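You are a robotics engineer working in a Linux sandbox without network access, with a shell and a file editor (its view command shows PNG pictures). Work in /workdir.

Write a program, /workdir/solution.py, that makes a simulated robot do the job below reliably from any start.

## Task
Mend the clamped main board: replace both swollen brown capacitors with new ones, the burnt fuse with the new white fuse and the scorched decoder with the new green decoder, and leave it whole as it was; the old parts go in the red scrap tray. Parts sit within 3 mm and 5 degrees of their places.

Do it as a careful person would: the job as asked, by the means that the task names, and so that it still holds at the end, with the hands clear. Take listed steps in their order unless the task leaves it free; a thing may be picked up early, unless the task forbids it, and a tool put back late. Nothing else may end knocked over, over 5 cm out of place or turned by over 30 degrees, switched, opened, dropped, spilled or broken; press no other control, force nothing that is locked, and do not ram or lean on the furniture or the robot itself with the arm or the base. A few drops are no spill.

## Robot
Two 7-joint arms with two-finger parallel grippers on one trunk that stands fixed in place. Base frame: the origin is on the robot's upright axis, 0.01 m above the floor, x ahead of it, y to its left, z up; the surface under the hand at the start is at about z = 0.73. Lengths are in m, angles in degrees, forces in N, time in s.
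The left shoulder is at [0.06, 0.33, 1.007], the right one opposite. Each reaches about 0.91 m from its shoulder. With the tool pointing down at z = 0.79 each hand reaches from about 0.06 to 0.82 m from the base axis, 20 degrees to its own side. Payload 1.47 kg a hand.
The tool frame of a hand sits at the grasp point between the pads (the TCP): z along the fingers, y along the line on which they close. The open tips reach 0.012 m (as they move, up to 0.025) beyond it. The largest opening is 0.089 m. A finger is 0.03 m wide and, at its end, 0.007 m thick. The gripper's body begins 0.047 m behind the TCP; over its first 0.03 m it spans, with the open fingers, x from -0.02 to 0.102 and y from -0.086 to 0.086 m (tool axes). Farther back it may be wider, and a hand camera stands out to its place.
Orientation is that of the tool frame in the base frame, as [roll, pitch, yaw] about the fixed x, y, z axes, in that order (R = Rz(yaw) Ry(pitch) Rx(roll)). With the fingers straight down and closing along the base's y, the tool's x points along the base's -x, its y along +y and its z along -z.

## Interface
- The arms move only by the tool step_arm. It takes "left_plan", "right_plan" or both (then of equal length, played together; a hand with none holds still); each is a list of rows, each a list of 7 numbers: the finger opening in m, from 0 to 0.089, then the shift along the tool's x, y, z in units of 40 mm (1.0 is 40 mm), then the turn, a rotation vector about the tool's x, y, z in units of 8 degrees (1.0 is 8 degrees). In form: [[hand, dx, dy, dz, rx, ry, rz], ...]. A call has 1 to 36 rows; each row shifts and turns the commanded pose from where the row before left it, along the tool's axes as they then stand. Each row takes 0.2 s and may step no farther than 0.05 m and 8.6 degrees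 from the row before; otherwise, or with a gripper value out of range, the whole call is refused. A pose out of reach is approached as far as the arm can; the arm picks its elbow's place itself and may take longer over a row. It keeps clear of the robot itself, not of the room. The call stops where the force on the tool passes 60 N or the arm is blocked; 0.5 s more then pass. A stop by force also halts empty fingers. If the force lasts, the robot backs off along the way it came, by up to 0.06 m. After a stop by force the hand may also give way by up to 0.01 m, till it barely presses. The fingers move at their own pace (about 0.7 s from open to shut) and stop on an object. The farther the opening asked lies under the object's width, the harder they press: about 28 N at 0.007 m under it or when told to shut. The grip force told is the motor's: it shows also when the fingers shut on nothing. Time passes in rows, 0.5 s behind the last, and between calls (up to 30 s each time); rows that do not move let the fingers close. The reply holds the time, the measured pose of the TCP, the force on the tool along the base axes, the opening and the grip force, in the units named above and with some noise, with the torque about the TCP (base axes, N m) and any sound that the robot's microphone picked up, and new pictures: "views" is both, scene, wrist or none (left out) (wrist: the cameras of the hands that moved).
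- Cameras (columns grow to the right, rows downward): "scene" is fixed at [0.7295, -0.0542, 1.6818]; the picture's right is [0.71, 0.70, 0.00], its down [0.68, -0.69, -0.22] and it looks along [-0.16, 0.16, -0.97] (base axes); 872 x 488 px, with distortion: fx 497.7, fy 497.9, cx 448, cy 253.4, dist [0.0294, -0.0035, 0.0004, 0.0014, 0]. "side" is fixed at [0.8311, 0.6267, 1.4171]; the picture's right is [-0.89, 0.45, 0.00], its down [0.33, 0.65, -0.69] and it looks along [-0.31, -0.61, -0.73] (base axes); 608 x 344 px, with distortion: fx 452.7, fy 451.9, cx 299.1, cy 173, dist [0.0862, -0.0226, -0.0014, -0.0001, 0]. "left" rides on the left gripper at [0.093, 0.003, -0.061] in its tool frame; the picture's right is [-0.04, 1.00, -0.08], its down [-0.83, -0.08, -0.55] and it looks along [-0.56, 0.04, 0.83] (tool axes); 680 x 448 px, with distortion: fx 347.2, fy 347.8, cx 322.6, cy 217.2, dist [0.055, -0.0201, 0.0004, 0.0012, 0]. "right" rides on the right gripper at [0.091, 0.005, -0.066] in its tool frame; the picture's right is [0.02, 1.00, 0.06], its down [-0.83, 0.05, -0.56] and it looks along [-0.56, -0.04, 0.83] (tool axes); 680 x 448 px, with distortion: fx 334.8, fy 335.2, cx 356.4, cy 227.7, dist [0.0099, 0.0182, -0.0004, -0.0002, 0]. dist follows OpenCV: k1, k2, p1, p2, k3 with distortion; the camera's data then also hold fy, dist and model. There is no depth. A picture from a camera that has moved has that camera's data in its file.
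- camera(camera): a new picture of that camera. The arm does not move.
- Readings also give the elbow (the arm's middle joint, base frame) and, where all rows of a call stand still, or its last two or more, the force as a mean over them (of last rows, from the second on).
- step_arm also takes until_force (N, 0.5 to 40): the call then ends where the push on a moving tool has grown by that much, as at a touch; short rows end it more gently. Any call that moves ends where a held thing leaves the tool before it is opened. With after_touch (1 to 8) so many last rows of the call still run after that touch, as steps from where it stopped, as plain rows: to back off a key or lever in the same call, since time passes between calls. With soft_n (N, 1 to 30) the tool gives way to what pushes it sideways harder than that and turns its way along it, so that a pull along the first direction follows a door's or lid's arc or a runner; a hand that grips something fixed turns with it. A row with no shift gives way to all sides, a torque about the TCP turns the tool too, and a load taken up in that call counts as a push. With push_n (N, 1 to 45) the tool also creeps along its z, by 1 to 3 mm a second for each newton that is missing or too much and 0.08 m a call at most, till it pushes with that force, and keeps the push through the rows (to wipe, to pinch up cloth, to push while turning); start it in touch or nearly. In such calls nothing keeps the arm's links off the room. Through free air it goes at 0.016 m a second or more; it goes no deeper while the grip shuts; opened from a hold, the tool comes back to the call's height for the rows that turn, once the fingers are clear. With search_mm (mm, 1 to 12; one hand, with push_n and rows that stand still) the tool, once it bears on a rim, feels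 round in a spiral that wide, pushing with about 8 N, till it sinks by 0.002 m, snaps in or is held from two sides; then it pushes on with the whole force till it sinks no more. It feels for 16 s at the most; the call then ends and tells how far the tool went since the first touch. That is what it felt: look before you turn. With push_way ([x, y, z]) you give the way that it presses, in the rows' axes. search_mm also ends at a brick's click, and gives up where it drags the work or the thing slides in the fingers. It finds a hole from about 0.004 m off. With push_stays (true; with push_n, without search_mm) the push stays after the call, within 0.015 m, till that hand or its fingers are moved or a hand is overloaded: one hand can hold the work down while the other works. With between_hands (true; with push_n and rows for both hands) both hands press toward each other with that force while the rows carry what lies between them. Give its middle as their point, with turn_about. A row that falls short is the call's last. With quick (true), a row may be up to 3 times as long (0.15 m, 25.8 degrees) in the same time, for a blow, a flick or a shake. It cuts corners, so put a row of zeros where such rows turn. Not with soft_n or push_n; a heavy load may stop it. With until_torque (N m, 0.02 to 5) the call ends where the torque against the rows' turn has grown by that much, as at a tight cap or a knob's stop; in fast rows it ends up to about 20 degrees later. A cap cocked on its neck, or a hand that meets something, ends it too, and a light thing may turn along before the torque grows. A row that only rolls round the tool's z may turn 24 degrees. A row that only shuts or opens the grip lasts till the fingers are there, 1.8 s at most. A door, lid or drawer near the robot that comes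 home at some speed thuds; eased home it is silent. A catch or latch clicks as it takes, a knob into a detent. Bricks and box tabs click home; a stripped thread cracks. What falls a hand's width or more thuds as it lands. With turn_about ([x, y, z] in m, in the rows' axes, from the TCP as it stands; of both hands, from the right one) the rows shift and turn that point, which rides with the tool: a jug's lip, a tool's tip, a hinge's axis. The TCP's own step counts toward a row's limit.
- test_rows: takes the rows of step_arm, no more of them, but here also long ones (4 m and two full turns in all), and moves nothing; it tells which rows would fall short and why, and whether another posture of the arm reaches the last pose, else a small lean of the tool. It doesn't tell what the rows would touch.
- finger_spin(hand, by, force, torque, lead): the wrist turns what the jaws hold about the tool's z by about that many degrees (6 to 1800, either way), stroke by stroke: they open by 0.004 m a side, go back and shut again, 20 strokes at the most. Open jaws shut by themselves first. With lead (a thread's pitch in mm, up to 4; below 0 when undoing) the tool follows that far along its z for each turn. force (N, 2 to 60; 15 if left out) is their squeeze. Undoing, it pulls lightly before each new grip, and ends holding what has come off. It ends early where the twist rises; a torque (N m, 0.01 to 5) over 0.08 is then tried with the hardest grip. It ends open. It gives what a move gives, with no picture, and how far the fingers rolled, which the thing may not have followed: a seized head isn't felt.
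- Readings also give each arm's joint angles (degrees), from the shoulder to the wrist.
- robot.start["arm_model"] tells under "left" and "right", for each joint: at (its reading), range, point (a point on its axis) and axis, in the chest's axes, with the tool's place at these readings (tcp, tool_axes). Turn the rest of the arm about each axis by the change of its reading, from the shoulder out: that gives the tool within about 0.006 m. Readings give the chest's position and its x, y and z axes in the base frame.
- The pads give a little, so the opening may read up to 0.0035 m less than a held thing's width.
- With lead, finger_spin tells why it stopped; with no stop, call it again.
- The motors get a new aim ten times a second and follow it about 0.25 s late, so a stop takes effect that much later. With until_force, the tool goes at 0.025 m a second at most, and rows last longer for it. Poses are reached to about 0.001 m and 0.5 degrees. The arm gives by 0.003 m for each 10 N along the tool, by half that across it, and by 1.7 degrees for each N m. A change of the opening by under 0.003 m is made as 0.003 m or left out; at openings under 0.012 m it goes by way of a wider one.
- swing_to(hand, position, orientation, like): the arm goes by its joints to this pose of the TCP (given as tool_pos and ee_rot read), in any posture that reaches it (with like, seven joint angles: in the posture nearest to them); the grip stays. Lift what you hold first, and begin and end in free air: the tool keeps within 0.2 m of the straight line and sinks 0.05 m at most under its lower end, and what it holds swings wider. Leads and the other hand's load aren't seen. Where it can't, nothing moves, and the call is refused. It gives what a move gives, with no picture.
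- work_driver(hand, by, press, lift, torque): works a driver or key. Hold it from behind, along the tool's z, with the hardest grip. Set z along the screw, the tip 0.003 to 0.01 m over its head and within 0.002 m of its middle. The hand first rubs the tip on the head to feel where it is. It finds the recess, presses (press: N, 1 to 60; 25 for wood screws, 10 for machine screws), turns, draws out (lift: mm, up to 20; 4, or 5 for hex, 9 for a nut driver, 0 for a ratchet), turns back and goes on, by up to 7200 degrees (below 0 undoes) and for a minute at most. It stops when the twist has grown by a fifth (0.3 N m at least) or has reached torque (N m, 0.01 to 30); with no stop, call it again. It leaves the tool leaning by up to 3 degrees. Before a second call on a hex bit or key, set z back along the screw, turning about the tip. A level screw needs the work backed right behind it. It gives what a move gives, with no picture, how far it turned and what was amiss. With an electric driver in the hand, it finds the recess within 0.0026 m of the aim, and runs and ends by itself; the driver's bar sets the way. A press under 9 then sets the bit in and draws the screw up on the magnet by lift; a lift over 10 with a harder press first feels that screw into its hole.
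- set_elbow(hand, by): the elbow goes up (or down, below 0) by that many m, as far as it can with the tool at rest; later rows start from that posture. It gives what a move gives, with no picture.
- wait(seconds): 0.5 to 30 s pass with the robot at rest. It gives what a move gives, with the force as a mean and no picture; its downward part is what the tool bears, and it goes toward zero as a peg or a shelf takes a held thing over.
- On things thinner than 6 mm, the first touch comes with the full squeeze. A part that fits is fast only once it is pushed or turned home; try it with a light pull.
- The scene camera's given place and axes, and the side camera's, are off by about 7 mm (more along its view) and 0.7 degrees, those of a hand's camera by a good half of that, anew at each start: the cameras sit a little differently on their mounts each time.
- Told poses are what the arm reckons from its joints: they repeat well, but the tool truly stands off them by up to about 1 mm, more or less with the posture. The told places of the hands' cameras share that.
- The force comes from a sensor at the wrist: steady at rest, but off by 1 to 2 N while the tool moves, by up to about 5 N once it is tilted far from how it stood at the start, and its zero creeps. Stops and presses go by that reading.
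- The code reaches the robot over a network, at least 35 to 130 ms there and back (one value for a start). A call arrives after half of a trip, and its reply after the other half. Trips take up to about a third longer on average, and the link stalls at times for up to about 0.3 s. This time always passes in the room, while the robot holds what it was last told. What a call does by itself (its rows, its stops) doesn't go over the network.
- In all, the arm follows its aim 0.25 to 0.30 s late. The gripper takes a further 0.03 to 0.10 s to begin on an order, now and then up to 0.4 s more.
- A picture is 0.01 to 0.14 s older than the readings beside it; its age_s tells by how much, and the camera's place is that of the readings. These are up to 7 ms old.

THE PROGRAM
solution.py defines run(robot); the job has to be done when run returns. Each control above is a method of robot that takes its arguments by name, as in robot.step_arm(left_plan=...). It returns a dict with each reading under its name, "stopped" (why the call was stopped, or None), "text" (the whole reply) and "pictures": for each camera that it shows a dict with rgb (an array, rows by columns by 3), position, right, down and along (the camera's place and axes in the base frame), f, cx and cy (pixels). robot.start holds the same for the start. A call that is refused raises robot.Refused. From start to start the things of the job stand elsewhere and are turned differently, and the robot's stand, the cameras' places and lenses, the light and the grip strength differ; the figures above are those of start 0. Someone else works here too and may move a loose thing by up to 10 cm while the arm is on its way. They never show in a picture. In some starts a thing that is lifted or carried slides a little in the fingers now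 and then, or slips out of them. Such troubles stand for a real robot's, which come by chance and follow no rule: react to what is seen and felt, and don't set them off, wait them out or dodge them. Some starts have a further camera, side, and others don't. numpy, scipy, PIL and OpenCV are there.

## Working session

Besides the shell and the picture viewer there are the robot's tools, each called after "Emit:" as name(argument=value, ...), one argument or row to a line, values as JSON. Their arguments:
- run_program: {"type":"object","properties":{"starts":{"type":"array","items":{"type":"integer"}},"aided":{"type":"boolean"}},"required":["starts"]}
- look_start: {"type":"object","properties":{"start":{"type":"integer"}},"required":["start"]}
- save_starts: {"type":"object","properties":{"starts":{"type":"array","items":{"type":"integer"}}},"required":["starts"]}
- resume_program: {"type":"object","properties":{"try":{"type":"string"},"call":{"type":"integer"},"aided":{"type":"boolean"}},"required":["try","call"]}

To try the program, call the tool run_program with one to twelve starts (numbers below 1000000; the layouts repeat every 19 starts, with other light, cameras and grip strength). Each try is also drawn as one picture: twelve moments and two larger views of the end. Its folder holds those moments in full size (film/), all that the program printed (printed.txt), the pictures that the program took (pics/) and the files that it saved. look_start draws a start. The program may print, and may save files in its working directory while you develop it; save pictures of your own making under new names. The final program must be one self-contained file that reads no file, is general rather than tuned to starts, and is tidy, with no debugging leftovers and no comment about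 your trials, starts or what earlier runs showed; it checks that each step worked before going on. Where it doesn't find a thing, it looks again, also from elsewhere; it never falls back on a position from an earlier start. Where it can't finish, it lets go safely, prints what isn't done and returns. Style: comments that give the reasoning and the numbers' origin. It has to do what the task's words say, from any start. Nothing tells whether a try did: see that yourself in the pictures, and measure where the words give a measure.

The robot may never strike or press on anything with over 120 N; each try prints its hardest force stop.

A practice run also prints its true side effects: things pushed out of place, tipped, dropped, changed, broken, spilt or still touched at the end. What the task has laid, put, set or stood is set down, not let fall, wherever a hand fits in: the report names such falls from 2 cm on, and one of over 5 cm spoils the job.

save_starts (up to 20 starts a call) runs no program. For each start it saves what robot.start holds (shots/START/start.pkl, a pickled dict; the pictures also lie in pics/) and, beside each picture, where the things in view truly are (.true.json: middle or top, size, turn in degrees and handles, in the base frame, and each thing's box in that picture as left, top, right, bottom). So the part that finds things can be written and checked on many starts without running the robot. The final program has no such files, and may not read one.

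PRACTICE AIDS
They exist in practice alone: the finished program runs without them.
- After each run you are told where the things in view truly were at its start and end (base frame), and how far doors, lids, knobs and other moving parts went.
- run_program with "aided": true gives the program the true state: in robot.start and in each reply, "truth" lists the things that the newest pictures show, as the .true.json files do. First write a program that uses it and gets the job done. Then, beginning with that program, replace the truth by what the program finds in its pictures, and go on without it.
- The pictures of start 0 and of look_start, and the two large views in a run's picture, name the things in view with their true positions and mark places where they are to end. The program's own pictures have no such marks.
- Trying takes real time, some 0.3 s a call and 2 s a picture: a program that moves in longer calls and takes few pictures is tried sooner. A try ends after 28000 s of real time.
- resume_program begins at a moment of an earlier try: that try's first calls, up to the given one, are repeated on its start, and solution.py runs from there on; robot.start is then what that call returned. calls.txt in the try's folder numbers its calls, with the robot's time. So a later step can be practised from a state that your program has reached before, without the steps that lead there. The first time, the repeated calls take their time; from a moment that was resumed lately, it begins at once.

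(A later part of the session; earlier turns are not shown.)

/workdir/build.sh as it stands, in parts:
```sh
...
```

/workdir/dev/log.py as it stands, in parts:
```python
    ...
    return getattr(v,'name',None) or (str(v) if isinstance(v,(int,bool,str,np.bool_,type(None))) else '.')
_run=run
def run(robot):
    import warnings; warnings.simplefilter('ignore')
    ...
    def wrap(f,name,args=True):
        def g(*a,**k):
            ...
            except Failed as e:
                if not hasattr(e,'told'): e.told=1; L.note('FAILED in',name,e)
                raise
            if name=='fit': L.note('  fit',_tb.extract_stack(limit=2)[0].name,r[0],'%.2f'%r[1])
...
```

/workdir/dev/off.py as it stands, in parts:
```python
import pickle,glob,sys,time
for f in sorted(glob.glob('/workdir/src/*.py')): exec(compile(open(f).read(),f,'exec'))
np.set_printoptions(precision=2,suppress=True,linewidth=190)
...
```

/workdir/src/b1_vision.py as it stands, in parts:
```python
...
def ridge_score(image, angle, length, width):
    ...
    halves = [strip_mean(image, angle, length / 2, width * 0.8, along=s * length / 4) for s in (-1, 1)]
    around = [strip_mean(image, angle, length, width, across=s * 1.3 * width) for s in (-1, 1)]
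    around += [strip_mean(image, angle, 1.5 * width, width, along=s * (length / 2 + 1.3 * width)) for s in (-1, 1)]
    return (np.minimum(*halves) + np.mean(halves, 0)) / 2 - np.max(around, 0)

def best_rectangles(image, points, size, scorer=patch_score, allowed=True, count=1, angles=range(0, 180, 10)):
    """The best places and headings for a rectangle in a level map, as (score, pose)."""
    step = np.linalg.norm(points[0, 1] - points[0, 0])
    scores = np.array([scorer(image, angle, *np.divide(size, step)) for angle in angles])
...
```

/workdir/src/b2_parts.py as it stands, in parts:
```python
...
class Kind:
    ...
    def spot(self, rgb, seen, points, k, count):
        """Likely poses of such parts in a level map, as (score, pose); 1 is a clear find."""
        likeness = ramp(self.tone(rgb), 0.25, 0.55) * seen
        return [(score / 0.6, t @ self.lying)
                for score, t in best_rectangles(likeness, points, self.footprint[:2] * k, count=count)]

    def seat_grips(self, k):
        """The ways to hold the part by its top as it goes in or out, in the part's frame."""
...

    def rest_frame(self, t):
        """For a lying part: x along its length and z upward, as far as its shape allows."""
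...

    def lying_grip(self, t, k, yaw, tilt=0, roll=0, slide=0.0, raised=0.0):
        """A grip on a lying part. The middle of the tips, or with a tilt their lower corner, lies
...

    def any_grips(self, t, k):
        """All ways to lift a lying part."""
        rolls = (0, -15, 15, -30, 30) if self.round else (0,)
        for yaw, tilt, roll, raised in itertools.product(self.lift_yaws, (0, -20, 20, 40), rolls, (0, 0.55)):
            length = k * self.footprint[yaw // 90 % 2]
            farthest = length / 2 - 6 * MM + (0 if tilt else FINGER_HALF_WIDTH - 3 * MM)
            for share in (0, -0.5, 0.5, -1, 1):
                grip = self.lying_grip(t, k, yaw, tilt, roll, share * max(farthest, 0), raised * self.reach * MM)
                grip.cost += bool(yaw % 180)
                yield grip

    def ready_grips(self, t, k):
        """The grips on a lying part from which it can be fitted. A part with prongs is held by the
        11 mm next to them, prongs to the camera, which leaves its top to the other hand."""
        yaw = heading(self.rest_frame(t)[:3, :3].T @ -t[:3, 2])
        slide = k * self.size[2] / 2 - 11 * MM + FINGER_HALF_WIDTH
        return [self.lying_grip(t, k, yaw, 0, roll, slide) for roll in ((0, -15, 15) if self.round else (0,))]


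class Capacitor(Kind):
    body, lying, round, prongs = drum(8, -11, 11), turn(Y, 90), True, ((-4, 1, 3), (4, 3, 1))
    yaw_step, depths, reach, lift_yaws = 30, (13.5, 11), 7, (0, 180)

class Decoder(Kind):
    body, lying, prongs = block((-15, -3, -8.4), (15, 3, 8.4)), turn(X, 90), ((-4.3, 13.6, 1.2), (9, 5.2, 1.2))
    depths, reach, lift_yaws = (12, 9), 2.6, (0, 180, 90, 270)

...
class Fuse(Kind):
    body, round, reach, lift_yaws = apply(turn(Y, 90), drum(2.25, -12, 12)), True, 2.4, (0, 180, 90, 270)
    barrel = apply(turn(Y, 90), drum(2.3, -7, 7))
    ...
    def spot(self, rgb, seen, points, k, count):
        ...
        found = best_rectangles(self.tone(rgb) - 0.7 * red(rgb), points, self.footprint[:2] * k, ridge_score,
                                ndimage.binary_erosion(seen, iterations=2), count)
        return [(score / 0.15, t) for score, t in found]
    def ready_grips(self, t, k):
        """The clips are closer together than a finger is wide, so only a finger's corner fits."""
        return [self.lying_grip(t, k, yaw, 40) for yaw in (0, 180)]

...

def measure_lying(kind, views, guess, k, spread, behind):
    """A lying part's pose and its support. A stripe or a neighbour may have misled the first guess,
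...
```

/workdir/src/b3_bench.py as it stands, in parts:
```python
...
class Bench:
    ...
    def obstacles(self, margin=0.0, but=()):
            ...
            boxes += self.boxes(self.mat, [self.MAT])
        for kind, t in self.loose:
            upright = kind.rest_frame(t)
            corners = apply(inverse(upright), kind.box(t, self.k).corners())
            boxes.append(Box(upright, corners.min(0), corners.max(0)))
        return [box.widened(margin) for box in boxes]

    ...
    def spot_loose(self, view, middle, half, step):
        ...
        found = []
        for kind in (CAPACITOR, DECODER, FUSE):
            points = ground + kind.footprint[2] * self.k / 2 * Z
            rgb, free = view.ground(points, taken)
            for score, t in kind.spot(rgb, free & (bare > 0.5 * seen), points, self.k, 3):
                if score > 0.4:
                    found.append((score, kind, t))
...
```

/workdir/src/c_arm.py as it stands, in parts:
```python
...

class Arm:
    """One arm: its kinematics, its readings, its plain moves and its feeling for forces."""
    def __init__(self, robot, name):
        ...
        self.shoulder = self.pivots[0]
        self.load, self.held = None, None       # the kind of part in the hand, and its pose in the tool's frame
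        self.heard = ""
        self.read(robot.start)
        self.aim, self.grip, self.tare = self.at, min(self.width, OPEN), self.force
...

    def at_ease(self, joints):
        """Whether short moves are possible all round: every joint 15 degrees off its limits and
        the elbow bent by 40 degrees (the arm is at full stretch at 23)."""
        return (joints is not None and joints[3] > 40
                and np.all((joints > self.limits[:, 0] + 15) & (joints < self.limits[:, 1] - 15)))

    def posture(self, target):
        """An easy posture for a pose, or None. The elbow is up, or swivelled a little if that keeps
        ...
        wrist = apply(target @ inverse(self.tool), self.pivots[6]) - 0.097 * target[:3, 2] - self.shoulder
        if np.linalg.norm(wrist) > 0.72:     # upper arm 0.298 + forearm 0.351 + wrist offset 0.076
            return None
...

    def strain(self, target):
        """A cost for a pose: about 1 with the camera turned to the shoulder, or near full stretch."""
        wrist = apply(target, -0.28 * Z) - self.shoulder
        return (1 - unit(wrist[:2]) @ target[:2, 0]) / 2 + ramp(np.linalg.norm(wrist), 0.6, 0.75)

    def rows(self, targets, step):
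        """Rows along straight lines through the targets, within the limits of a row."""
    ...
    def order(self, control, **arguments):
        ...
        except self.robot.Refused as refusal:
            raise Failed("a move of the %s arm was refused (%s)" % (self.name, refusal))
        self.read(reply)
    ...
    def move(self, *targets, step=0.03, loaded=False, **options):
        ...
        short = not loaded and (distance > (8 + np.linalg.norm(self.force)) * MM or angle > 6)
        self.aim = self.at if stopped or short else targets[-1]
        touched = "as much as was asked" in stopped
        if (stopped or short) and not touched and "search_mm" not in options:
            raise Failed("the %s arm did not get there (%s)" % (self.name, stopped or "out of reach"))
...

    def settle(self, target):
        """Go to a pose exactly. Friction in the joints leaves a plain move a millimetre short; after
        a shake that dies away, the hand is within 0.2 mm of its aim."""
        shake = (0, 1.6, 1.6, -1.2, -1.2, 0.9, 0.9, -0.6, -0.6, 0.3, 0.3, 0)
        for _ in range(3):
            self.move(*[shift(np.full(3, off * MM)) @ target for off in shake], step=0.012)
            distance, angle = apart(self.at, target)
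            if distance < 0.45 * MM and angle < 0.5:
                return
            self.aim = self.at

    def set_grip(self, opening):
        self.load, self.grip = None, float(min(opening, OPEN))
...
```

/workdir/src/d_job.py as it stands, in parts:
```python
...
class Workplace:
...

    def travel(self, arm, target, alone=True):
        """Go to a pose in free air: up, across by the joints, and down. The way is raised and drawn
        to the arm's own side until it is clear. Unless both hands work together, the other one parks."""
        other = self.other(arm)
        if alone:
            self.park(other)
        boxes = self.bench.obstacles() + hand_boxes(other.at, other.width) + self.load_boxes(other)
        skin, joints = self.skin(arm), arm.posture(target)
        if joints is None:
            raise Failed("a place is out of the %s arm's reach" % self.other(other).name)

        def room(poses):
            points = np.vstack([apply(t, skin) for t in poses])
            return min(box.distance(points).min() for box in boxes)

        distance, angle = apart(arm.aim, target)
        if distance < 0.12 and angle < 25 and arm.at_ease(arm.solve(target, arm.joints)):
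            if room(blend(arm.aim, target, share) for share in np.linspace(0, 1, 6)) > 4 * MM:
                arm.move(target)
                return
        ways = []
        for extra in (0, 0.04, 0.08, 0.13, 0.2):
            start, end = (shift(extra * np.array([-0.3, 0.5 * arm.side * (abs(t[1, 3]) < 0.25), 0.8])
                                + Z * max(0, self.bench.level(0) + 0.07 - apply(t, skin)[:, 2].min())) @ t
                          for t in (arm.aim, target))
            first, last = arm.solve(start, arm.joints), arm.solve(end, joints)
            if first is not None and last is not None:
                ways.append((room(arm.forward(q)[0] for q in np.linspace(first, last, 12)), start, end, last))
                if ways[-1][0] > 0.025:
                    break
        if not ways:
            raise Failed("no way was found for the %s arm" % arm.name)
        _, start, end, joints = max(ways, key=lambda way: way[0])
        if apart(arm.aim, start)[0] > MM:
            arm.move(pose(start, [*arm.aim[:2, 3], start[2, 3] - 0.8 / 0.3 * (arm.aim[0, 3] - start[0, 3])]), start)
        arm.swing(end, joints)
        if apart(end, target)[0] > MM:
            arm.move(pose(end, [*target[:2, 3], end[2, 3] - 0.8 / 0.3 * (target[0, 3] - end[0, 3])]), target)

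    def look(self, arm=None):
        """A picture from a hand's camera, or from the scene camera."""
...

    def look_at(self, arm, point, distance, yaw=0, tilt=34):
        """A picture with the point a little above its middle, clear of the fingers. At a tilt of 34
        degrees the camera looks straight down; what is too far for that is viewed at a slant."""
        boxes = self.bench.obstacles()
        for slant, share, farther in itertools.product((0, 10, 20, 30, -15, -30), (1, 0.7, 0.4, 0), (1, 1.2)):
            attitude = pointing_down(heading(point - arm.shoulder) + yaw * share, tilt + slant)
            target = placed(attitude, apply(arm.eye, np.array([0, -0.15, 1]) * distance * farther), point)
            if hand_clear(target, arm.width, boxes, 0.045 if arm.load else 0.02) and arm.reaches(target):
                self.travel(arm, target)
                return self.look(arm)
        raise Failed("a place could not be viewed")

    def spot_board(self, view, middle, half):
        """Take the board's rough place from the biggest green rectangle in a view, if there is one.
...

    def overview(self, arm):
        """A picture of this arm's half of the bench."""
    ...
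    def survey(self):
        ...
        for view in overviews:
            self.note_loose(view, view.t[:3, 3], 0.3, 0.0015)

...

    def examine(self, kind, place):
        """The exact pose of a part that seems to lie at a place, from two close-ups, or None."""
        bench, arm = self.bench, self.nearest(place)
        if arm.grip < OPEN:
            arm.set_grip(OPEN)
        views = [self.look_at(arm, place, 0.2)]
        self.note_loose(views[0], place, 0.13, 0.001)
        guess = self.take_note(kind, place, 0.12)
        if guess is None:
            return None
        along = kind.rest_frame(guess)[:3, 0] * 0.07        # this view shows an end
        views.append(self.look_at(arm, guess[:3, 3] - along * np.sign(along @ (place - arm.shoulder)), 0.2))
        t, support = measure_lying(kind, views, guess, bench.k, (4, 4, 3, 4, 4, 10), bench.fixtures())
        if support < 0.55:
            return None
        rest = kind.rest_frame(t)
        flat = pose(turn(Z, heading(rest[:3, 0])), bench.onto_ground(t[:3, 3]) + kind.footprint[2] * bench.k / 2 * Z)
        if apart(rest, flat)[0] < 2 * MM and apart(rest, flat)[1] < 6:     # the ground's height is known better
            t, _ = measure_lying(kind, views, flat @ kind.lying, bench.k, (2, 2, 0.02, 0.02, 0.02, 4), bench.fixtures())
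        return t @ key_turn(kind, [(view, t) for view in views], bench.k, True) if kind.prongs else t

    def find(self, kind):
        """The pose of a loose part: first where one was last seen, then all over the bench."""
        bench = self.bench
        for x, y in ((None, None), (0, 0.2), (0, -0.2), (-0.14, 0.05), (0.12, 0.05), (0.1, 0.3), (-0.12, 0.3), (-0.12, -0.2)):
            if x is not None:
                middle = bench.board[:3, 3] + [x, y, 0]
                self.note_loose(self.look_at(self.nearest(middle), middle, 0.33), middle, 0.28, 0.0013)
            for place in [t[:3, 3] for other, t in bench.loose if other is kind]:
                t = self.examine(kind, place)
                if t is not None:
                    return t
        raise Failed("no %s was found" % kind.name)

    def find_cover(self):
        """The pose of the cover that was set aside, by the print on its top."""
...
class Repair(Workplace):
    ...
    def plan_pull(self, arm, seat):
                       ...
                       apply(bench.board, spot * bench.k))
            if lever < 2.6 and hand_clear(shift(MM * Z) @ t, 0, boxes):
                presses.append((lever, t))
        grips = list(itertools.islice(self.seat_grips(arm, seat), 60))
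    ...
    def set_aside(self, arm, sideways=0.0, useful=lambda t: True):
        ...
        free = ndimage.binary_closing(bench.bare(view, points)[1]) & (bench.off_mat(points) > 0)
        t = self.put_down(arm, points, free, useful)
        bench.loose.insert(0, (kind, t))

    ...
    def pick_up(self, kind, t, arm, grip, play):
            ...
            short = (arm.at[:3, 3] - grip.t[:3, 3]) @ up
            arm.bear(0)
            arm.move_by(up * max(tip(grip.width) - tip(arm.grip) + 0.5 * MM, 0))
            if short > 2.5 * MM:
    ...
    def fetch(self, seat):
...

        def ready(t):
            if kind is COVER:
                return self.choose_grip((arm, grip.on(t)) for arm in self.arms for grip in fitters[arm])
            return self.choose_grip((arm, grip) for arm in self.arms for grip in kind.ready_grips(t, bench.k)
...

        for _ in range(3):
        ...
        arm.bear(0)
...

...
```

```bash
cd /workdir; ./lg 012 1208 1246 a | grep -E " sw |REFU|choose| st " | tail -12; cd dev; cat > p1.py <<'E'
from r12 import *
L,Rr=J.arms
for s in B.capacitors: s.holds=None
seat=B.fuse
for g in FUSE.seat_grips(B.k):
    h=B.seated(seat)@g.t
    for w in(g.width,g.width+PLAY):
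        print([round(b.distance(apply(h,hand_skin(round(w,3)))).min()*1000,1) for b in B.obstacles(0.5*MM,[seat])][:12],Rr.posture(h))
E
python p1.py
```

```text
1230:582 934.6 st R 12 [448.5 0.3 779.8] F [-0.8 -0.2 0.2] w 19.9 
1231:583 936.5 st R 6 until_=3 [448.5 0.2 771.5] F [-0.9 -0.5 0.9] w 19.9 TOUCH 
1232:584 937.4 st R 1 [448.4 0.3 771.5] F [-0.8 -0.5 0.6] w 19.9 
1233:585 938.2 st R 1 [448.4 0.3 771.5] F [-1 -0.5 0.5] w 19.9 
1234:586 939.2 st R 1 [448.4 0.3 771.4] F [-1.1 -0.3 0.3] w 5.7 
1235:587 940.8 st R 5 [448.2 0.2 817.2] F [-0.8 -0.4 -0.2] w 5.7 
1237:588 942.4 st R 4 [436.1 -19.5 907] F [-1 0 0.1] w 5.7 
1238:# REFUSED swing_to it found no way there; nothing moved
1241:589 944.4 st L 6 [349.7 379.4 1029.7] F [0.2 -0.2 0] w 88.8 
1242:590 946.2 st R 6 [431.7 -33.7 960.4] F [-0.8 -0.5 -0.1] w 5.7 
1244:591 947.3 st L 2 [350.5 379.6 969.6] F [0.1 0 0.2] w 88.8 
1245:# REFUSED swing_to it found no way there; nothing moved
[np.float64(39.1), np.float64(21.9), np.float64(6.5), np.float64(35.2), np.float64(23.0), np.float64(2.1), np.float64(1.1), np.float64(38.4), np.float64(46.6), np.float64(43.9), np.float64(36.6), np.float64(17.7)] [ 42.26  66.08   0.    43.85 -27.79  99.22 136.99]
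[np.float64(38.8), np.float64(21.7), np.float64(6.2), np.float64(28.5), np.float64(22.7), np.float64(3.8), np.float64(3.2), np.float64(38.4), np.float64(46.6), np.float64(37.6), np.float64(30.0), np.float64(10.7)] [ 42.26  66.08   0.    43.85 -27.79  99.22 136.99]
[np.float64(39.1), np.float64(21.9), np.float64(6.5), np.float64(37.5), np.float64(27.3), np.float64(1.1), np.float64(1.3), np.float64(34.1), np.float64(60.7), np.float64(39.0), np.float64(22.9), np.float64(8.1)] [  21.13   31.45    0.    107.98   62.6    41.75 -116.08]
[np.float64(38.8), np.float64(21.7), np.float64(6.2), np.float64(31.3), np.float64(27.3), np.float64(3.2), np.float64(3.4), np.float64(33.7), np.float64(54.8), np.float64(33.8), np.float64(19.2), np.float64(3.5)] [  21.13   31.45    0.    107.98   62.6    41.75 -116.08]
```

```bash
cd /workdir; ./lg 012 1208 1230 a | grep -E " sw "; ./lg 012 870 908 a | grep -E " sw | st " | tail -4; cd dev; cat > p1.py <<'E'
from r12 import *
L,Rr=J.arms
for n in(590,434):
    n=max(m for m in ns if m<=n) if n<500 else ns[-1]
    v=V(n); t=v.t@inverse(Rr.eye); print(n,t[:3,3],Rr.posture(t))
for q4 in(140,150,160,170):
    t,p,a=Rr.forward(np.array([0,0,0,q4,0,30,0.])); print(q4,np.linalg.norm(p[5]-p[0]),p[3]-p[0],p[5]-p[0])
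E
python p1.py
```

```text
1210:568 909.3 sw R 0 [349.4 -380.8 970.1] F [-0.4 0 0.4] w 19.9 [-10 -35 0 148 0 67 -10] 
1211:569 912.5 sw L 0 [389.9 46.5 862.9] F [0.2 0.1 0.3] w 88.8 [46 -5 0 160 24 -9 -18] 
1223:576 920.7 sw L 0 [350 380.2 970.2] F [0.3 -0.5 0.1] w 88.8 [-9 -35 0 148 0 67 -9] 
1224:577 923.7 sw R 0 [449.5 -0.7 871.9] F [-0.9 -0.3 -0.1] w 19.9 [13 21 1 130 -86 -39 37] 
875:429 665.2 st R 2 [410.9 -442.9 849.9] F [-0.2 0.3 0.3] w 88.8 
890:431 667 st R 2 [426.4 -495.8 848.9] F [-0.3 0.5 0] w 88.8 
893:433 669.2 st R 3 [419.4 -433.3 849.1] F [-0.3 0.5 0.2] w 88.8 
908:435 670.9 st R 2 [419.5 -433 862.4] F [-0.4 0.3 -0.1] w 88.8 
579 [ 0.45 -0.    0.82] [ 15.82  29.57   0.   133.54 -73.61 -41.6   21.61]
434 [ 0.42 -0.43  0.85] [ 33.42 -13.77 -30.   164.55  72.93 -18.44 -57.18]
140 0.3416610617933594 [ 0.05 -0.    0.29] [ 0.33 -0.    0.08]
150 0.2930104185425502 [ 0.05 -0.    0.29] [ 0.29 -0.    0.04]
160 0.2425060008038343 [ 0.05 -0.    0.29] [ 0.24 -0.   -0.  ]
170 0.19083035306598184 [ 0.05 -0.    0.29] [ 0.19 -0.   -0.03]
```

```bash
cd /workdir; cat > dev/ed.py <<'E'
import re
def sub(f,a,b,n=1):
    f='/workdir/src/'+f+'.py' if '/' not in f else f; s=open(f).read(); assert a in s,(f,a[:60]); open(f,'w').write(s.replace(a,b) if n==0 else s.replace(a,b,n))
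def method(f,name,text,nth=0):
    """replace a def (with its indentation) by text"""
    f='/workdir/src/'+f+'.py'; s=open(f).read(); m=list(re.finditer(r'^( *)def %s\('%name,s,re.M))[nth]; ind=len(m.group(1))
    e=re.compile(r'\n+(?= {0,%d}\S)'%ind).search(s,m.end()); end=e.start() if e else len(s.rstrip('\n'))
    open(f,'w').write(s[:m.start()]+text.strip('\n')+s[end:] if text else s[:m.start()]+s[end:].lstrip('\n'))
E
cat > /tmp/e.py <<'E'
import sys; sys.path.insert(0,'/workdir/dev')
from ed import *
sub('b1_vision','''    around = [strip_mean(image, angle, length, width, across=s * 1.3 * width) for s in (-1, 1)]
''','''    around = [strip_mean(image, angle, length / 2, width, along=a * length / 4, across=s * 1.3 * width)
              for a in (-1, 1) for s in (-1, 1)]
''')
sub('b2_parts','''        likeness = ramp(self.tone(rgb), 0.25, 0.55) * seen
''','''        likeness = ramp(self.tone(rgb), 0.25, 0.55) * seen
        patches = ndimage.label(likeness > 0.5)[0]
        areas = np.bincount(patches.ravel()) * np.linalg.norm(points[0, 1, :2] - points[0, 0, :2]) ** 2
        likeness *= (patches == 0) | (areas[patches] < 4 * np.prod(self.footprint[:2] * k))      # not the cloth
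''')
sub('b2_parts','ndimage.binary_erosion(seen, iterations=2)','ndimage.binary_erosion(seen, iterations=3)')
sub('b1_vision','step = np.linalg.norm(points[0, 1] - points[0, 0])','step = np.linalg.norm(points[0, 1, :2] - points[0, 0, :2])')
sub('b3_bench','''        for kind in (CAPACITOR, DECODER, FUSE):''','''        for kind, count in ((CAPACITOR, 3), (DECODER, 1), (FUSE, 2)):''')
sub('b3_bench','''            for score, t in kind.spot(rgb, free & (bare > 0.5 * seen), points, self.k, 3):
                if score > 0.4:''','''            for score, t in kind.spot(rgb, free, points, self.k, count):
                at = np.linalg.norm(points - t[:3, 3], axis=-1).argmin()
                if score > 0.4 and bare.flat[at] > 0.5 * seen.flat[at]:''')
method('b2_parts','rest_frame','''
    def flatness(self, t):
        """1 for a part that lies on its side, 0 for one that stands on end or on edge."""
        length, _, thickness = (t @ inverse(self.lying))[2, :3]
        return np.sqrt(max(1 - length ** 2, 0)) if self.round else abs(thickness)

    def rest_frame(self, t):
        """For a loose part: z upward as far as its shape allows, and x along its longer side."""
        axes = list((t @ inverse(self.lying))[:3, :3].T)
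        if self.round and self.flatness(t) > 0.7:
            up = Z - axes[0] * axes[0][2]
        else:
            up = axes.pop(np.abs(axes)[:, 2].argmax())
        return frame(up * up[2], np.cross(up * up[2], axes[0]), t[:3, 3])

    def extent(self, t, k):
        """The box round a loose part, prongs included."""
        corners = apply(inverse(self.rest_frame(t)) @ t, self.solid * k)
        return Box(self.rest_frame(t), corners.min(0), corners.max(0))
''')
method('b2_parts','lying_grip','''
    def loose_grip(self, box, yaw, tilt=0, roll=0, slide=0.0, raised=0.0):
        """A grip on a loose part with that extent. The middle of the tips, or with a tilt their lower
        corner, lies `slide` from its middle toward the camera, and `reach` less `raised` below it."""
        across, width = pointing_down(yaw, 0, roll), 2 * box.half[yaw // 90 % 2]
        point = [-FINGER_HALF_WIDTH * np.sign(tilt), 0, tip(width)]
        hand = placed(across @ turn(Y, tilt), point, apply(across, [slide, 0, self.reach * MM - raised]))
        return Grip(box.t @ hand, width, (abs(tilt) + abs(roll)) / 40 + (abs(slide) + 3 * raised) / 0.02)
''')
method('b2_parts','any_grips','''
    def any_grips(self, t, k):
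        """All ways to lift a loose part; across it is better than lengthwise."""
        box = self.extent(t, k)
        for yaw, tilt, raised in itertools.product((0, 90, 180, 270), (0, -20, 20, 40), (0, 0.55)):
            farthest = max(box.half[1 - yaw // 90 % 2] - 6 * MM + (0 if tilt else FINGER_HALF_WIDTH - 3 * MM), 0)
            rolls = (0, -15, 15, -30, 30) if self.round and self.flatness(t) > 0.7 and not yaw % 180 else (0,)
            for roll, slide in itertools.product(rolls, np.unique(np.linspace(-farthest, farthest, 5))):
                grip = self.loose_grip(box, yaw, tilt, roll, slide, raised * self.reach * MM)
                grip.cost += 1.5 * bool(yaw % 180) * self.round
                yield grip
''')
method('b2_parts','ready_grips','''
    def ready_grips(self, t, k):
        """The grips on a loose part from which it can be fitted. A part with prongs is held by the
        11 mm next to them, prongs to the camera, which leaves its top to the other hand."""
        box = self.extent(t, k)
        yaw = 90 * round(heading(-t[:3, 2] @ box.t[:3, :3]) / 90)
        slide = k * (self.size[2] - self.PRONG_LENGTH * MM) / 2 - 11 * MM + FINGER_HALF_WIDTH
        return [self.loose_grip(box, yaw, 0, roll, slide) for roll in ((0, -15, 15) if self.round else (0,))]
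''')
sub('b2_parts','[self.lying_grip(t, k, yaw, 40) for','[self.loose_grip(self.extent(t, k), yaw, 40) for')
sub('b2_parts','yaw_step, depths, reach, lift_yaws = 30, (13.5, 11), 7, (0, 180)','yaw_step, depths, reach = 30, (13.5, 11), 7')
sub('b2_parts','depths, reach, lift_yaws = (12, 9), 2.6, (0, 180, 90, 270)','depths, reach = (12, 9), 2.6')
sub('b2_parts','body, round, reach, lift_yaws = apply(turn(Y, 90), drum(2.25, -12, 12)), True, 2.4, (0, 180, 90, 270)','body, round, reach = apply(turn(Y, 90), drum(2.25, -12, 12)), True, 2.4')
sub('b2_parts','''                grip.cost += 1.5 * bool(yaw % 180) * self.round
''','''                grip.cost += 1.5 * (abs(grip.t[:3, 1] @ t[:3, 2 if self.prongs else 0]) > 0.7)
''')
sub('b2_parts','across it is better than lengthwise."""','its prongs, or a fuse\'s ends, give the poorest hold."""')
method('b2_parts','measure_lying','''
def measure_loose(kind, views, guess, k, behind):
    """A loose part's pose and its support. A stripe or a neighbour may have misled the first guess,
    or the part may stand on end or lean on something, so while it fits badly, such poses are tried."""
    fits, flat = [], kind.rest_frame(guess)
    turns = [(turn(Z, yaw), 0) for yaw in (0, 25, -25, 90)] + [(pose(), aside) for aside in (3, -3)]
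    turns += [(turn(Z, yaw) @ turn(axis, angle), 0) for angle in (90, 25, -25) for yaw in (0, 90)
              for axis in ((Y,) if kind.round else (X, Y))]
    for turned, aside in turns:
        lift = np.ptp(apply(turned @ kind.lying, kind.body)[:, 2]) - kind.footprint[2]
        start = flat @ shift((0, aside * MM, k * lift / 2)) @ turned @ kind.lying
        outlines = [o for view in views for o in kind.outlines(view, lambda x: moved(start, x), k, behind)]
        x, support = fit(outlines, (4, 4, 3, 5, 5, 10), (8, 5, 3, 2, 2))
        fits.append((moved(start, x), support))
        if support > 0.75:
            break
    return max(fits, key=lambda found: found[1])
''')
sub('b3_bench','''        for kind, t in self.loose:
            upright = kind.rest_frame(t)
            corners = apply(inverse(upright), kind.box(t, self.k).corners())
            boxes.append(Box(upright, corners.min(0), corners.max(0)))
''','''        boxes += [kind.extent(t, self.k) for kind, t in self.loose]
''')
method('c_arm','at_ease','''
    def at_ease(self, joints):
        """Whether short moves are possible all round: every joint 15 degrees off its limits, and the
        elbow neither straight (23 degrees) nor so folded that the hand nears the upper arm (165)."""
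        return (joints is not None and 40 < joints[3] < 154
                and np.all((joints > self.limits[:, 0] + 15) & (joints < self.limits[:, 1] - 15)))
''')
method('c_arm','strain','''
    def strain(self, target):
        """A cost for a pose: 1 with the camera turned to the shoulder, at full stretch or folded up."""
        wrist = apply(target, -0.28 * Z) - self.shoulder
        return (1 - unit(wrist[:2]) @ target[:2, 0]) / 2 + ramp(abs(np.linalg.norm(wrist) - 0.51), 0.09, 0.22)
''')
method('c_arm','settle','''
    def settle(self, target):
        """Go to a pose exactly. Friction in the joints leaves a plain move a millimetre short; a
        shake that dies away frees them. What error is left is halved, lest it be overcorrected."""
        shake = (0, 1.6, 1.6, -1.2, -1.2, 0.9, 0.9, -0.6, -0.6, 0.3, 0.3, 0)
        for _ in range(4):
            self.move(*[shift(np.full(3, off * MM)) @ target for off in shake], step=0.012)
            error = np.linalg.norm((self.at[:3, 3] - target[:3, 3]) * [1, 1, 0.4])
            if error < 0.5 * MM and apart(self.at, target)[1] < 0.7:
                return
            self.aim = blend(target, self.at, 0.5 if error < 2 * MM else 0.9)
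''')
sub('c_arm','''        self.aim = self.at if stopped or short else targets[-1]
        touched = "as much as was asked" in stopped
        if (stopped or short) and not touched and "search_mm" not in options:''','''        self.aim = self.at if stopped or short else targets[-1]
        touched = "as much as was asked" in stopped
        if (stopped or short) and not touched:''')
method('c_arm','bear','''
    def give(self):
        """How far the tool yields to a force: 0.7 mm/N, and as the arm turns about its shoulder,
        0.4 mm/N more at right angles to it."""
        out = unit((self.at[:3, 3] - self.shoulder) * [1, 1, 0])
        return (0.7 * np.eye(3) + 0.4 * (np.outer(out, Z) + np.outer(Z, out))) * MM

    def bear(self, force):
        """In touch, press down with that force (or pull, below 0) and not sideways."""
        self.move_by(0.9 * self.give() @ (self.force - self.tare - force * Z), loaded=True)

    def search(self):
        """In touch, feel round for a hole and push down into it."""
        stopped = self.order(self.robot.step_arm, **{self.name + "_plan": self.rows([self.aim] * 3, 1)},
                             push_n=15, push_way=(-self.aim[2, :3]).tolist(), search_mm=3)
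        self.aim = self.at if stopped else shift(self.give() @ (self.tare - self.force)) @ self.at
''')
sub('c_arm','''        self.load, self.held = None, None       # the kind of part in the hand, and its pose in the tool's frame
''','''        self.load, self.held = None, None       # the kind of part in the hand, and its pose in the tool's frame
        self.level = None                       # the hand's attitude when it took the part
''')
sub('c_arm','''class Arm:''','''class NoWay(Failed):
    """The robot refused a move."""


class Arm:''')
sub('c_arm','raise Failed("a move of','raise NoWay("a move of')
method('d_job','travel','''
    def travel(self, arm, target, alone=True):
        """Go to a pose in free air: up, across by the joints, and down. The way is raised and drawn
        to the arm's own side until it is clear. Unless both hands work together, the other one parks."""
        other = self.other(arm)
        if alone:
            self.park(other)
        boxes = self.bench.obstacles() + hand_boxes(other.at, other.width) + self.load_boxes(other)
        skin, joints = self.skin(arm), arm.posture(target)
        if joints is None:
            raise Failed("a place is out of the %s arm's reach" % arm.name)

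        def room(poses):
            points = np.vstack([apply(t, skin) for t in poses])
            return min(box.distance(points).min() for box in boxes)

        def rising(t, extra):
            up = shift(Z * (extra + max(0, self.bench.level(0) + 0.065 - apply(t, skin)[:, 2].min()))) @ t
            return up, shift(0.6 * extra * unit((arm.shoulder + 0.3 * X - t[:3, 3]) * [1, 1, 0])) @ up

        distance, angle = apart(arm.aim, target)
        if distance < 0.15 and angle < 25 and arm.at_ease(arm.solve(target, arm.joints)):
            if room(blend(arm.aim, target, share) for share in np.linspace(0, 1, 6)) > 4 * MM:
                arm.move(target)
                return
        ways = []
        for extra in (0, 0.03, 0.06, 0.1, 0.16):
            start, end = rising(arm.aim, extra), rising(target, extra)
            first, last = arm.solve(start[1], arm.joints), arm.solve(end[1], joints)
            if first is not None and last is not None:
                path = [arm.forward(q)[0] for q in np.linspace(first, last, 12)]
                ways.append((room(path[1:-1]), start, path, end, last))
                if ways[-1][0] > 0.02:
                    break
        if not ways:
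            raise Failed("no way was found for the %s arm" % arm.name)
        _, start, path, end, joints = max(ways, key=lambda way: way[0])
        if apart(arm.aim, start[1])[0] > 4 * MM:
            arm.move(*start)
        try:
            arm.swing(end[1], joints)
        except NoWay:       # the robot allows only narrow swings; this one is known to be clear
            arm.move(*path[1:6], loaded=True)
            arm.swing(end[1], joints)
        if apart(end[1], target)[0] > 0.1 * MM:
            arm.move(end[0], target)
''')
method('d_job','look_at','''
    def look_at(self, arm, point, distance, yaw=0, tilt=34):
        """A picture with the point a little above its middle, clear of the fingers. At a tilt of 34
        degrees the camera looks straight down; what is too far or near for that is viewed at a slant."""
        boxes = self.bench.obstacles()
        for slant, share, farther in itertools.product((0, -10, 10, -20, 20, -30, 30), (1, 0.7, 0.4, 0), (1, 1.2)):
            attitude = pointing_down(heading(point - arm.shoulder) + yaw * share, tilt + slant)
            target = placed(attitude, apply(arm.eye, np.array([0, -0.15, 1]) * distance * farther), point)
            if hand_clear(target, arm.width, boxes, 0.045 if arm.load else 0.02) and arm.reaches(target):
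                self.travel(arm, target)
                return self.look(arm)
        raise Failed("a place could not be viewed")
''')
sub('c_arm','if np.linalg.norm(wrist) > 0.72:     #','if not 0.22 < np.linalg.norm(wrist) < 0.72:     #')
method('d_job','overview','''
    def overview(self, arm, x=0.07, y=0.18):
        """A wide picture of the bench, so far beyond the board and to this arm's side of it."""
        middle = self.bench.board[:3, 3] + [x, y * arm.side, 0]
        return self.look_at(arm, middle, 0.36, -heading(middle - arm.shoulder), 40)
''')
method('d_job','examine','''
    def examine(self, kind, place):
        """The exact pose of a part that seems to lie at a place, from two close-ups, or None."""
        bench, arm = self.bench, self.nearest(place)
        if arm.grip < OPEN:
            arm.set_grip(OPEN)
        views = [self.look_at(arm, place, 0.2)]
        self.note_loose(views[0], place, 0.13, 0.001)
        guess = self.take_note(kind, place, 0.12)
        if guess is None:
            return None
        along = kind.rest_frame(guess)[:3, 0] * 0.07        # this view shows an end
        beside = min((guess[:3, 3] + along, guess[:3, 3] - along), key=lambda p: abs(np.linalg.norm(p - arm.shoulder) - 0.65))
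        views.append(self.look_at(arm, beside, 0.2))
        t, support = measure_loose(kind, views, guess, bench.k, bench.fixtures())
        if support < 0.55:
            return None
        rest = kind.rest_frame(t)
        flat = pose(turn(Z, heading(rest[:3, 0])), bench.onto_ground(t[:3, 3]) + kind.footprint[2] * bench.k / 2 * Z)
        if apart(rest, flat)[0] < 2 * MM and kind.flatness(t) > 0.995:      # the ground's height is known better
            flat = flat @ kind.lying
            outlines = [o for view in views for o in kind.outlines(view, lambda x: moved(flat, x), bench.k, bench.fixtures())]
            t = moved(flat, fit(outlines, (2, 2, 0.02, 0.02, 0.02, 4), (4, 3, 2))[0])
        return t @ key_turn(kind, [(view, t) for view in views], bench.k, True) if kind.prongs else t
''')
method('d_job','find','''
    def find(self, kind):
        """The pose of a loose part: first where one was last seen, then all over the bench."""
        left, right = self.arms
        for arm, x, y in ((None, 0, 0), (left, 0.07, 0.18), (right, 0.07, 0.18), (left, -0.1, 0), (right, 0.14, -0.05)):
            if arm:
                view = self.overview(arm, x, y)
                self.note_loose(view, view.t[:3, 3] + 0.35 * view.t[:3, 2], 0.33, 0.0014)
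            for place in [t[:3, 3] for other, t in self.bench.loose if other is kind][:3]:
                t = self.examine(kind, place)
                if t is not None:
                    return t
        raise Failed("no %s was found" % kind.name)
''')
sub('d_job','self.note_loose(view, view.t[:3, 3], 0.3, 0.0015)','self.note_loose(view, view.t[:3, 3] + 0.35 * view.t[:3, 2], 0.33, 0.0014)')
sub('d_job','''            if lever < 2.6 and hand_clear(shift(MM * Z) @ t, 0, boxes):
                presses.append((lever, t))''','''            if (t[1, 3] - seated[1, 3]) * helper.side > 0 and hand_clear(shift(MM * Z) @ t, 0, boxes):
                presses.append((2 * np.log(lever), t))''')
sub('d_job','''        def ready(t):
            if kind is COVER:
                return self.choose_grip((arm, grip.on(t)) for arm in self.arms for grip in fitters[arm])
            return self.choose_grip((arm, grip) for arm in self.arms for grip in kind.ready_grips(t, bench.k)
                                    if fitters[self.other(arm) if kind.prongs else arm])
''','''        def ready(t, most_strain=2.0):
            if kind is COVER:
                options = [(arm, grip.on(t)) for arm in self.arms for grip in fitters[arm]]
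            else:
                options = [(arm, grip) for arm in self.arms for grip in kind.ready_grips(t, bench.k)
                           if fitters[self.other(arm) if kind.prongs else arm] and kind.flatness(t) > 0.7]
            return self.choose_grip((arm, grip) for arm, grip in options if arm.strain(grip.t) < most_strain)
''')
sub('d_job','0.05 * choice[0].side, ready)','0.05 * choice[0].side, lambda t: kind.flatness(t) < 0.98 or ready(t, 0.6))')
sub('d_job','''        t = self.put_down(arm, points, free, useful)
''','''        if kind is not COVER and kind.flatness(arm.level @ arm.held) < 0.7:
            # A standing part is leant over as far as the hand's plug and camera allow, to settle on its side.
            tilt = np.degrees(np.arcsin(arm.level[2, 0]))
            leans = (turn(Y, 55 - tilt), turn(Y, -30 - tilt), turn(X, 35), turn(X, -35))
            arm.level = max((arm.level @ lean for lean in leans), key=lambda t: kind.flatness(t @ arm.held))
        t = self.put_down(arm, points, free, useful)
''')
sub('d_job','''arm.move(*[arm.aim] * 3, push_n=15, push_way=(-arm.aim[2, :3]).tolist(), search_mm=3)''','arm.search()')
sub('d_job','''        arm.bear(0)
        seat.holds = kind''','''        seat.holds = kind''')
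sub('d_job','''    def fit_new(self, seat):
''','''    def fit_new(self, seat):
        if seat.holds:
            return
''')
sub('/workdir/dev/log.py',"L.note('FAILED in',name,e)\n","""L.note('FAILED in',name,e); L.fails=L.__dict__.get('fails',0)+1
                if L.fails>MAXFAIL: raise RuntimeError('too many failures')
""")
sub('/workdir/dev/log.py',"_run=run\n","_run=run; MAXFAIL=4\n")
E
python /tmp/e.py; sh build.sh; cd dev; python r12.py; cat > p1.py <<'E'
from r12 import *
L,Rr=J.arms
for s in B.capacitors: s.holds=CAPACITOR
for seat in(B.fuse,B.cover,B.decoder):
    t0=time.time(); g,p=J.plan_pull(Rr,seat); e=lambda t:(t[:3,3]*1000,Rotation.from_matrix(t[:3,:3]).as_euler('xyz',degrees=True)); print(*e(g.t),*e(p),time.time()-t0); seat.holds=None
v=[V(248),V(250)]; J.note_loose(v[0],np.array([.417,-.045,.75]),.13,.001); g=J.take_note(CAPACITOR,np.array([.417,-.045,.75]),.1)
t,s=measure_loose(CAPACITOR,v,g,B.k,[]); print(*e(t),s); t0=time.time(); c=J.choose_grip(itertools.product(J.arms,CAPACITOR.any_grips(t,B.k))); print(c[0].name,*e(c[1].t),time.time()-t0)
for n in(ns[7],ns[13],132,248):
    v=V(n); print([(k.name[4],round(s,1)) for s,k,t in B.spot_loose(v,v.t[:3,3],*((0.3,0.0015) if n<100 else (0.13,0.001)))])
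E
python p1.py
```

```text
[3, 5, 8, 11, 16, 20, 23, 25, 29, 32, 37, 42, 45, 47, 52, 61]Traceback (most recent call last):
  File "/workdir/dev/p1.py", line 5, in <module>
    t0=time.time(); g,p=J.plan_pull(Rr,seat); e=lambda t:(t[:3,3]*1000,Rotation.from_matrix(t[:3,:3]).as_euler('xyz',degrees=True)); print(*e(g.t),*e(p),time.time()-t0); seat.holds=None
                        ~~~~~~~~~~~^^^^^^^^^
  File "/workdir/src/d_job.py", line 355, in plan_pull
    raise Failed("the hands cannot both get at the %s" % seat.old.name)
off.Failed: the hands cannot both get at the burnt fuse
```

```bash
cd /workdir/dev; cat > p1.py <<'E'
from r12 import *
L,Rr=J.arms
for s in B.capacitors: s.holds=CAPACITOR
e=lambda t:(t[:3,3]*1000,Rotation.from_matrix(t[:3,:3]).as_euler('xyz',degrees=True))
gp=lambda t,w,bx:round(min(b.distance(apply(t,hand_skin(round(w,3)))).min() for b in bx)*1000,1)
seat=B.fuse
G=[B.seated(seat)@g.t for g in FUSE.seat_grips(B.k)]; print([gp(h,0.02,B.on_board([seat])[-4:]) for h in G],[Rr.reaches(shift(0.02*Z)@h) for h in G])
for yaw,tilt,lean in((0,0,45),(0,0,55),(40,0,45),(-40,0,45),(-90,45,0),(90,-30,0)):
  for x,y in((-68,0),(-28,0),(-28,32),(-10,36),(4,20)):
    t=placed(pointing_down(yaw-2,tilt,-lean),[-0.015*np.sign(tilt),-0.007*bool(lean),tip(0)],apply(B.board,np.array([x,y,0])*MM*B.k))
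    print(yaw,tilt,lean,x,y,'bench',gp(t,0,B.on_board()),'hand',[gp(h,0.02,hand_boxes(t,0)) for h in G],L.reaches(t))
E
python p1.py | sed 's/np.float64//g'
```

```text
[(11.3), (3.6)] [True, True]
0 0 45 -68 0 bench 3.4 hand [(-19.6), (54.3)] True
0 0 45 -28 0 bench 1.1 hand [(-49.2), (7.1)] True
0 0 45 -28 32 bench -9.6 hand [(-31.3), (39.5)] True
0 0 45 -10 36 bench -7.4 hand [(-26.1), (29.3)] True
0 0 45 4 20 bench -6.8 hand [(-46.7), (6.8)] True
0 0 55 -68 0 bench 5.2 hand [(-10.4), (55.6)] True
0 0 55 -28 0 bench 1.1 hand [(-22.4), (8.8)] True
0 0 55 -28 32 bench -8.7 hand [(-16.3), (42.9)] True
0 0 55 -10 36 bench -8.2 hand [(-26.1), (44.5)] True
0 0 55 4 20 bench -8.8 hand [(-39.3), (20.3)] True
40 0 45 -68 0 bench 5.5 hand [(-36.1), (47.5)] True
40 0 45 -28 0 bench -7.5 hand [(-42.0), (6.1)] True
40 0 45 -28 32 bench -8.0 hand [(-44.1), (8.2)] True
40 0 45 -10 36 bench -5.7 hand [(-42.3), (-6.7)] True
40 0 45 4 20 bench -6.7 hand [(-51.9), (-17.2)] True
-40 0 45 -68 0 bench 6.9 hand [(-11.0), (53.6)] True
-40 0 45 -28 0 bench -9.3 hand [(-16.9), (14.3)] True
-40 0 45 -28 32 bench -1.5 hand [(6.9), (45.4)] False
-40 0 45 -10 36 bench 1.6 hand [(7.7), (37.6)] False
-40 0 45 4 20 bench -5.5 hand [(-3.9), (11.5)] False
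-90 45 0 -68 0 bench 3.6 hand [(-20.8), (7.4)] True
-90 45 0 -28 0 bench -6.9 hand [(-51.3), (-6.4)] True
-90 45 0 -28 32 bench -8.8 hand [(-31.3), (34.7)] True
-90 45 0 -10 36 bench 3.7 hand [(-26.1), (18.7)] True
-90 45 0 4 20 bench -9.5 hand [(-46.7), (3.5)] True
90 -30 0 -68 0 bench 3.6 hand [(-43.2), (32.4)] True
90 -30 0 -28 0 bench -0.9 hand [(-37.6), (-4.4)] True
90 -30 0 -28 32 bench -1.4 hand [(-31.3), (10.0)] True
90 -30 0 -10 36 bench 3.8 hand [(-26.1), (6.9)] True
90 -30 0 4 20 bench -14.4 hand [(-46.7), (-13.7)] True
```

```bash
cd /workdir; cat > /tmp/e.py <<'E'
import sys; sys.path.insert(0,'/workdir/dev')
from ed import *
method('d_job','plan_pull','''
    def plan_pull(self, arm, seat):
        """A grip on the seated part, and a pose in the board's frame in which the other hand's shut
        fingers hold the board down. The closer they are to the part, the less it can lever the board up."""
        bench, helper = self.bench, self.other(arm)
        boxes, seated = bench.obstacles(2 * MM), bench.seated(seat)
        foot = np.multiply(bench.CLAMP[0][1][:2], MM)
        ahead = (heading(bench.board[:3, 0]) + 45) % 90 - 45
        presses = []
        for x, y, lean in itertools.product(range(-70, 71, 10), range(-36, 37, 12), (55, 45, 30)):
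            spot = np.array([x, y, 0]) * MM
            lever = max(((foot + s * seat.place[:2]) / (foot + s * spot[:2])).max() for s in (-1, 1))
            t = placed(pointing_down(ahead, 0, -helper.side * lean), [0, -helper.side * 7 * MM, tip(0)],
                       apply(bench.board, spot * bench.k))
            if (t[1, 3] - seated[1, 3]) * helper.side > 0 and hand_clear(shift(MM * Z) @ t, 0, boxes):
                presses.append((2 * np.log(lever), t))
        grips = [(grip.cost + arm.strain(seated @ grip.t), grip) for grip in self.seat_grips(arm, seat)]
        for (_, grip), (_, press) in sorted(itertools.product(grips, presses), key=lambda pair: pair[0][0] + pair[1][0]):
            hand = seated @ grip.t
            if (np.linalg.norm(apply(hand, -0.12 * Z) - apply(press, -0.12 * Z)) > 0.13     # the bodies, roughly
                    and hand_clear(hand, grip.width + PLAY, hand_boxes(press, 0), 0.01) and helper.reaches(press)):
                return grip, inverse(bench.board) @ press
        raise Failed("the hands cannot both get at the %s" % seat.old.name)
''')
E
python /tmp/e.py; sh build.sh; cd dev; cat > p1.py <<'E'
from r12 import *
L,Rr=J.arms
e=lambda t:((t[:3,3]*1000).round(),Rotation.from_matrix(t[:3,:3]).as_euler('xyz',degrees=True).round())
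v=[V(248),V(250)]; J.note_loose(v[0],np.array([.417,-.045,.75]),.13,.001); g=J.take_note(CAPACITOR,np.array([.417,-.045,.75]),.1)
t,s=measure_loose(CAPACITOR,v,g,B.k,[]); print(*e(t),s); t0=time.time(); c=J.choose_grip(itertools.product(J.arms,CAPACITOR.any_grips(t,B.k))); print(c[0].name,*e(c[1].t),time.time()-t0)
for n in(ns[7],ns[13],132,248):
    v=V(n); print([(k.name[4],'%.1f'%s) for s,k,t in B.spot_loose(v,v.t[:3,3],*((0.3,0.0015) if n<100 else (0.13,0.001)))])
B.loose=[]
for s in range(19):
    tr=json.load(open(f'../shots/{s}/pics/000_scene.true.json'))['things']; b=[t for t in tr if t['name']=='clamped main board'][0]; B.k=b['size'][0]/.1605
    B.board=pose(turn(Z,b['yaw']),[*b['centre'][:2],b['foot_top_z'][0]+.0192*B.k]); B.mat=None; o=[]; t0=time.time()
    for x in B.seats: x.holds=x.old
    for seat in(*B.capacitors,B.fuse,B.cover,B.decoder):
        try: g,p=J.plan_pull(Rr,seat); o.append('%d/%d@%d,%d'%(-e(g.t)[1][1],e(g.t)[1][2],*(apply(p,[0,-.007,tip(0)])[:2]/B.k*1000).round()))
        except Failed: o.append('FAIL')
        o.append(''.join(a.name[0] for a in J.arms if next(J.seat_grips(a,seat),None))+' |')
        seat.holds=None if seat is B.cover else seat.holds
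    print(s,*o,round(time.time()-t0))
E
python p1.py
```

```text
[413. -47. 756.] [ 180.    3. -161.] 0.8778381533330506
right [412. -47. 777.] [-180.   -3.   19.] 0.03048086166381836
[('c', '0.5'), ('d', '1.4'), ('f', '1.7')]
[('c', '1.5'), ('d', '1.4')]
[('c', '1.3')]
[('c', '1.0'), ('d', '1.1')]
0 20/150@-70,-24 lr | 10/120@-70,12 lr | FAIL l | -20/0@0,0 lr | -20/0@0,0 lr | 3
1 10/150@-70,-12 lr | 10/120@-70,12 lr | FAIL lr | -20/0@0,0 lr | -20/0@0,0 lr | 3
2 20/150@-70,-24 lr | 10/120@-70,12 lr | FAIL l | -20/0@0,0 lr | -20/0@0,0 lr | 3
3 10/150@-70,-12 lr | 10/120@-70,12 lr | FAIL lr | -20/0@0,0 lr | -20/0@0,0 lr | 3
4 10/150@-70,-12 lr | 10/120@-70,12 lr | FAIL lr | -20/0@0,0 lr | -20/0@0,0 lr | 3
5 0/60@-70,-24 lr | 10/120@-70,12 lr | FAIL lr | -20/0@0,0 lr | -20/0@0,0 lr | 3
6 0/60@-70,-24 lr | 10/120@-70,12 lr | FAIL lr | -20/0@0,0 lr | -20/0@0,0 lr | 4
7 10/150@-70,-12 lr | 10/120@-70,12 lr | FAIL lr | -20/0@0,0 lr | -20/0@0,0 lr | 3
8 20/150@-70,-24 lr | 10/120@-70,12 lr | FAIL lr | -20/0@0,0 lr | -20/0@0,0 lr | 3
9 10/150@-70,-12 lr | 20/150@-70,0 lr | FAIL l | -20/0@0,0 lr | -20/0@0,0 lr | 3
10 10/150@-70,-12 lr | 10/120@-70,12 lr | FAIL l | -20/0@0,0 lr | -20/0@0,0 lr | 3
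11 10/150@-70,-12 lr | 10/120@-70,12 lr | FAIL l | -20/0@0,0 lr | -20/0@0,0 lr | 3
12 0/60@-70,-24 lr | 10/120@-70,12 lr | FAIL lr | -20/0@0,0 lr | -20/0@0,0 lr | 4
13 10/150@-70,-12 lr | 10/120@-70,12 lr | FAIL lr | -20/0@0,0 lr | -20/0@0,0 lr | 4
14 10/150@-70,-12 lr | 10/120@-70,12 lr | FAIL l | -20/0@0,0 lr | -20/0@0,0 lr | 4
15 10/150@-70,-12 lr | 10/120@-70,12 lr | FAIL l | -20/0@0,0 lr | -20/0@0,0 lr | 3
16 10/150@-70,-12 lr | 10/120@-70,12 lr | FAIL lr | -20/0@0,0 lr | -20/0@0,0 lr | 4
17 0/60@-70,-24 lr | 10/120@-70,12 lr | FAIL lr | -20/0@0,0 lr | -20/0@0,0 lr | 4
18 20/150@-70,-24 lr | 10/120@-70,12 lr | FAIL l | -20/0@0,0 lr | -20/0@0,0 lr | 3
```

```bash
cd /workdir/dev; cat > p2.py <<'E'
from r12 import *
L,Rr=J.arms
seat=B.fuse
for g in FUSE.seat_grips(B.k):
    h=B.seated(seat)@g.t; print(g.on(B.seated(seat)).clear(B.obstacles(0.5*MM,[seat]),PLAY),Rr.posture(shift(0.02*Z)@h),g.width)
    t=placed(pointing_down(-2,0,-45),[0,-0.007,tip(0)],apply(B.board,np.array([-70,0,0])*MM*B.k)); print(np.linalg.norm(apply(h, -0.12 * Z) - apply(t, -0.12 * Z)),h[:3,0],h[:3,2])
E
python p2.py
```

```text
True [ 42.36  64.79   0.    43.01 -27.92 101.14 136.06] 0.030876
0.1119441755326614 [-0.03 -0.77  0.64] [-0.02 -0.64 -0.77]
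False [  20.94   29.08    0.    108.34   60.59   42.83 -113.55] 0.030876
0.26927995333890065 [0.03 0.77 0.64] [ 0.02  0.64 -0.77]
```

```bash
cd /workdir; cat > /tmp/e.py <<'E'
import sys; sys.path.insert(0,'/workdir/dev')
from ed import *
sub('b2_parts','max(box.half[1 - yaw // 90 % 2] - 6','max(box.half[yaw // 90 % 2] - 6')
sub('b2_parts','2 * box.half[yaw // 90 % 2]','2 * box.half[1 - yaw // 90 % 2]')
E
python /tmp/e.py; sh build.sh; cd dev; python p1.py | cut -d'|' -f3 | tail -19 | tr '\n' ';'
```

```text
 40/180@-70,-36 lr ; 40/180@-70,-36 lr ; 40/180@-70,-36 lr ; 40/180@-70,-36 lr ; 40/180@-70,-36 lr ; 40/180@-70,-36 lr ; 40/180@-70,-36 lr ; 40/180@-70,-36 lr ; 40/180@-70,-36 lr ; 40/180@-70,-36 lr ; 40/180@-70,-36 lr ; 40/180@-70,-36 lr ; 40/180@-70,-36 lr ; 40/180@-70,-36 lr ; 40/180@-70,-36 lr ; 40/180@-70,-36 lr ; 40/180@-70,-36 lr ; 40/180@-70,-36 lr ; 40/180@-70,-36 lr ;
```

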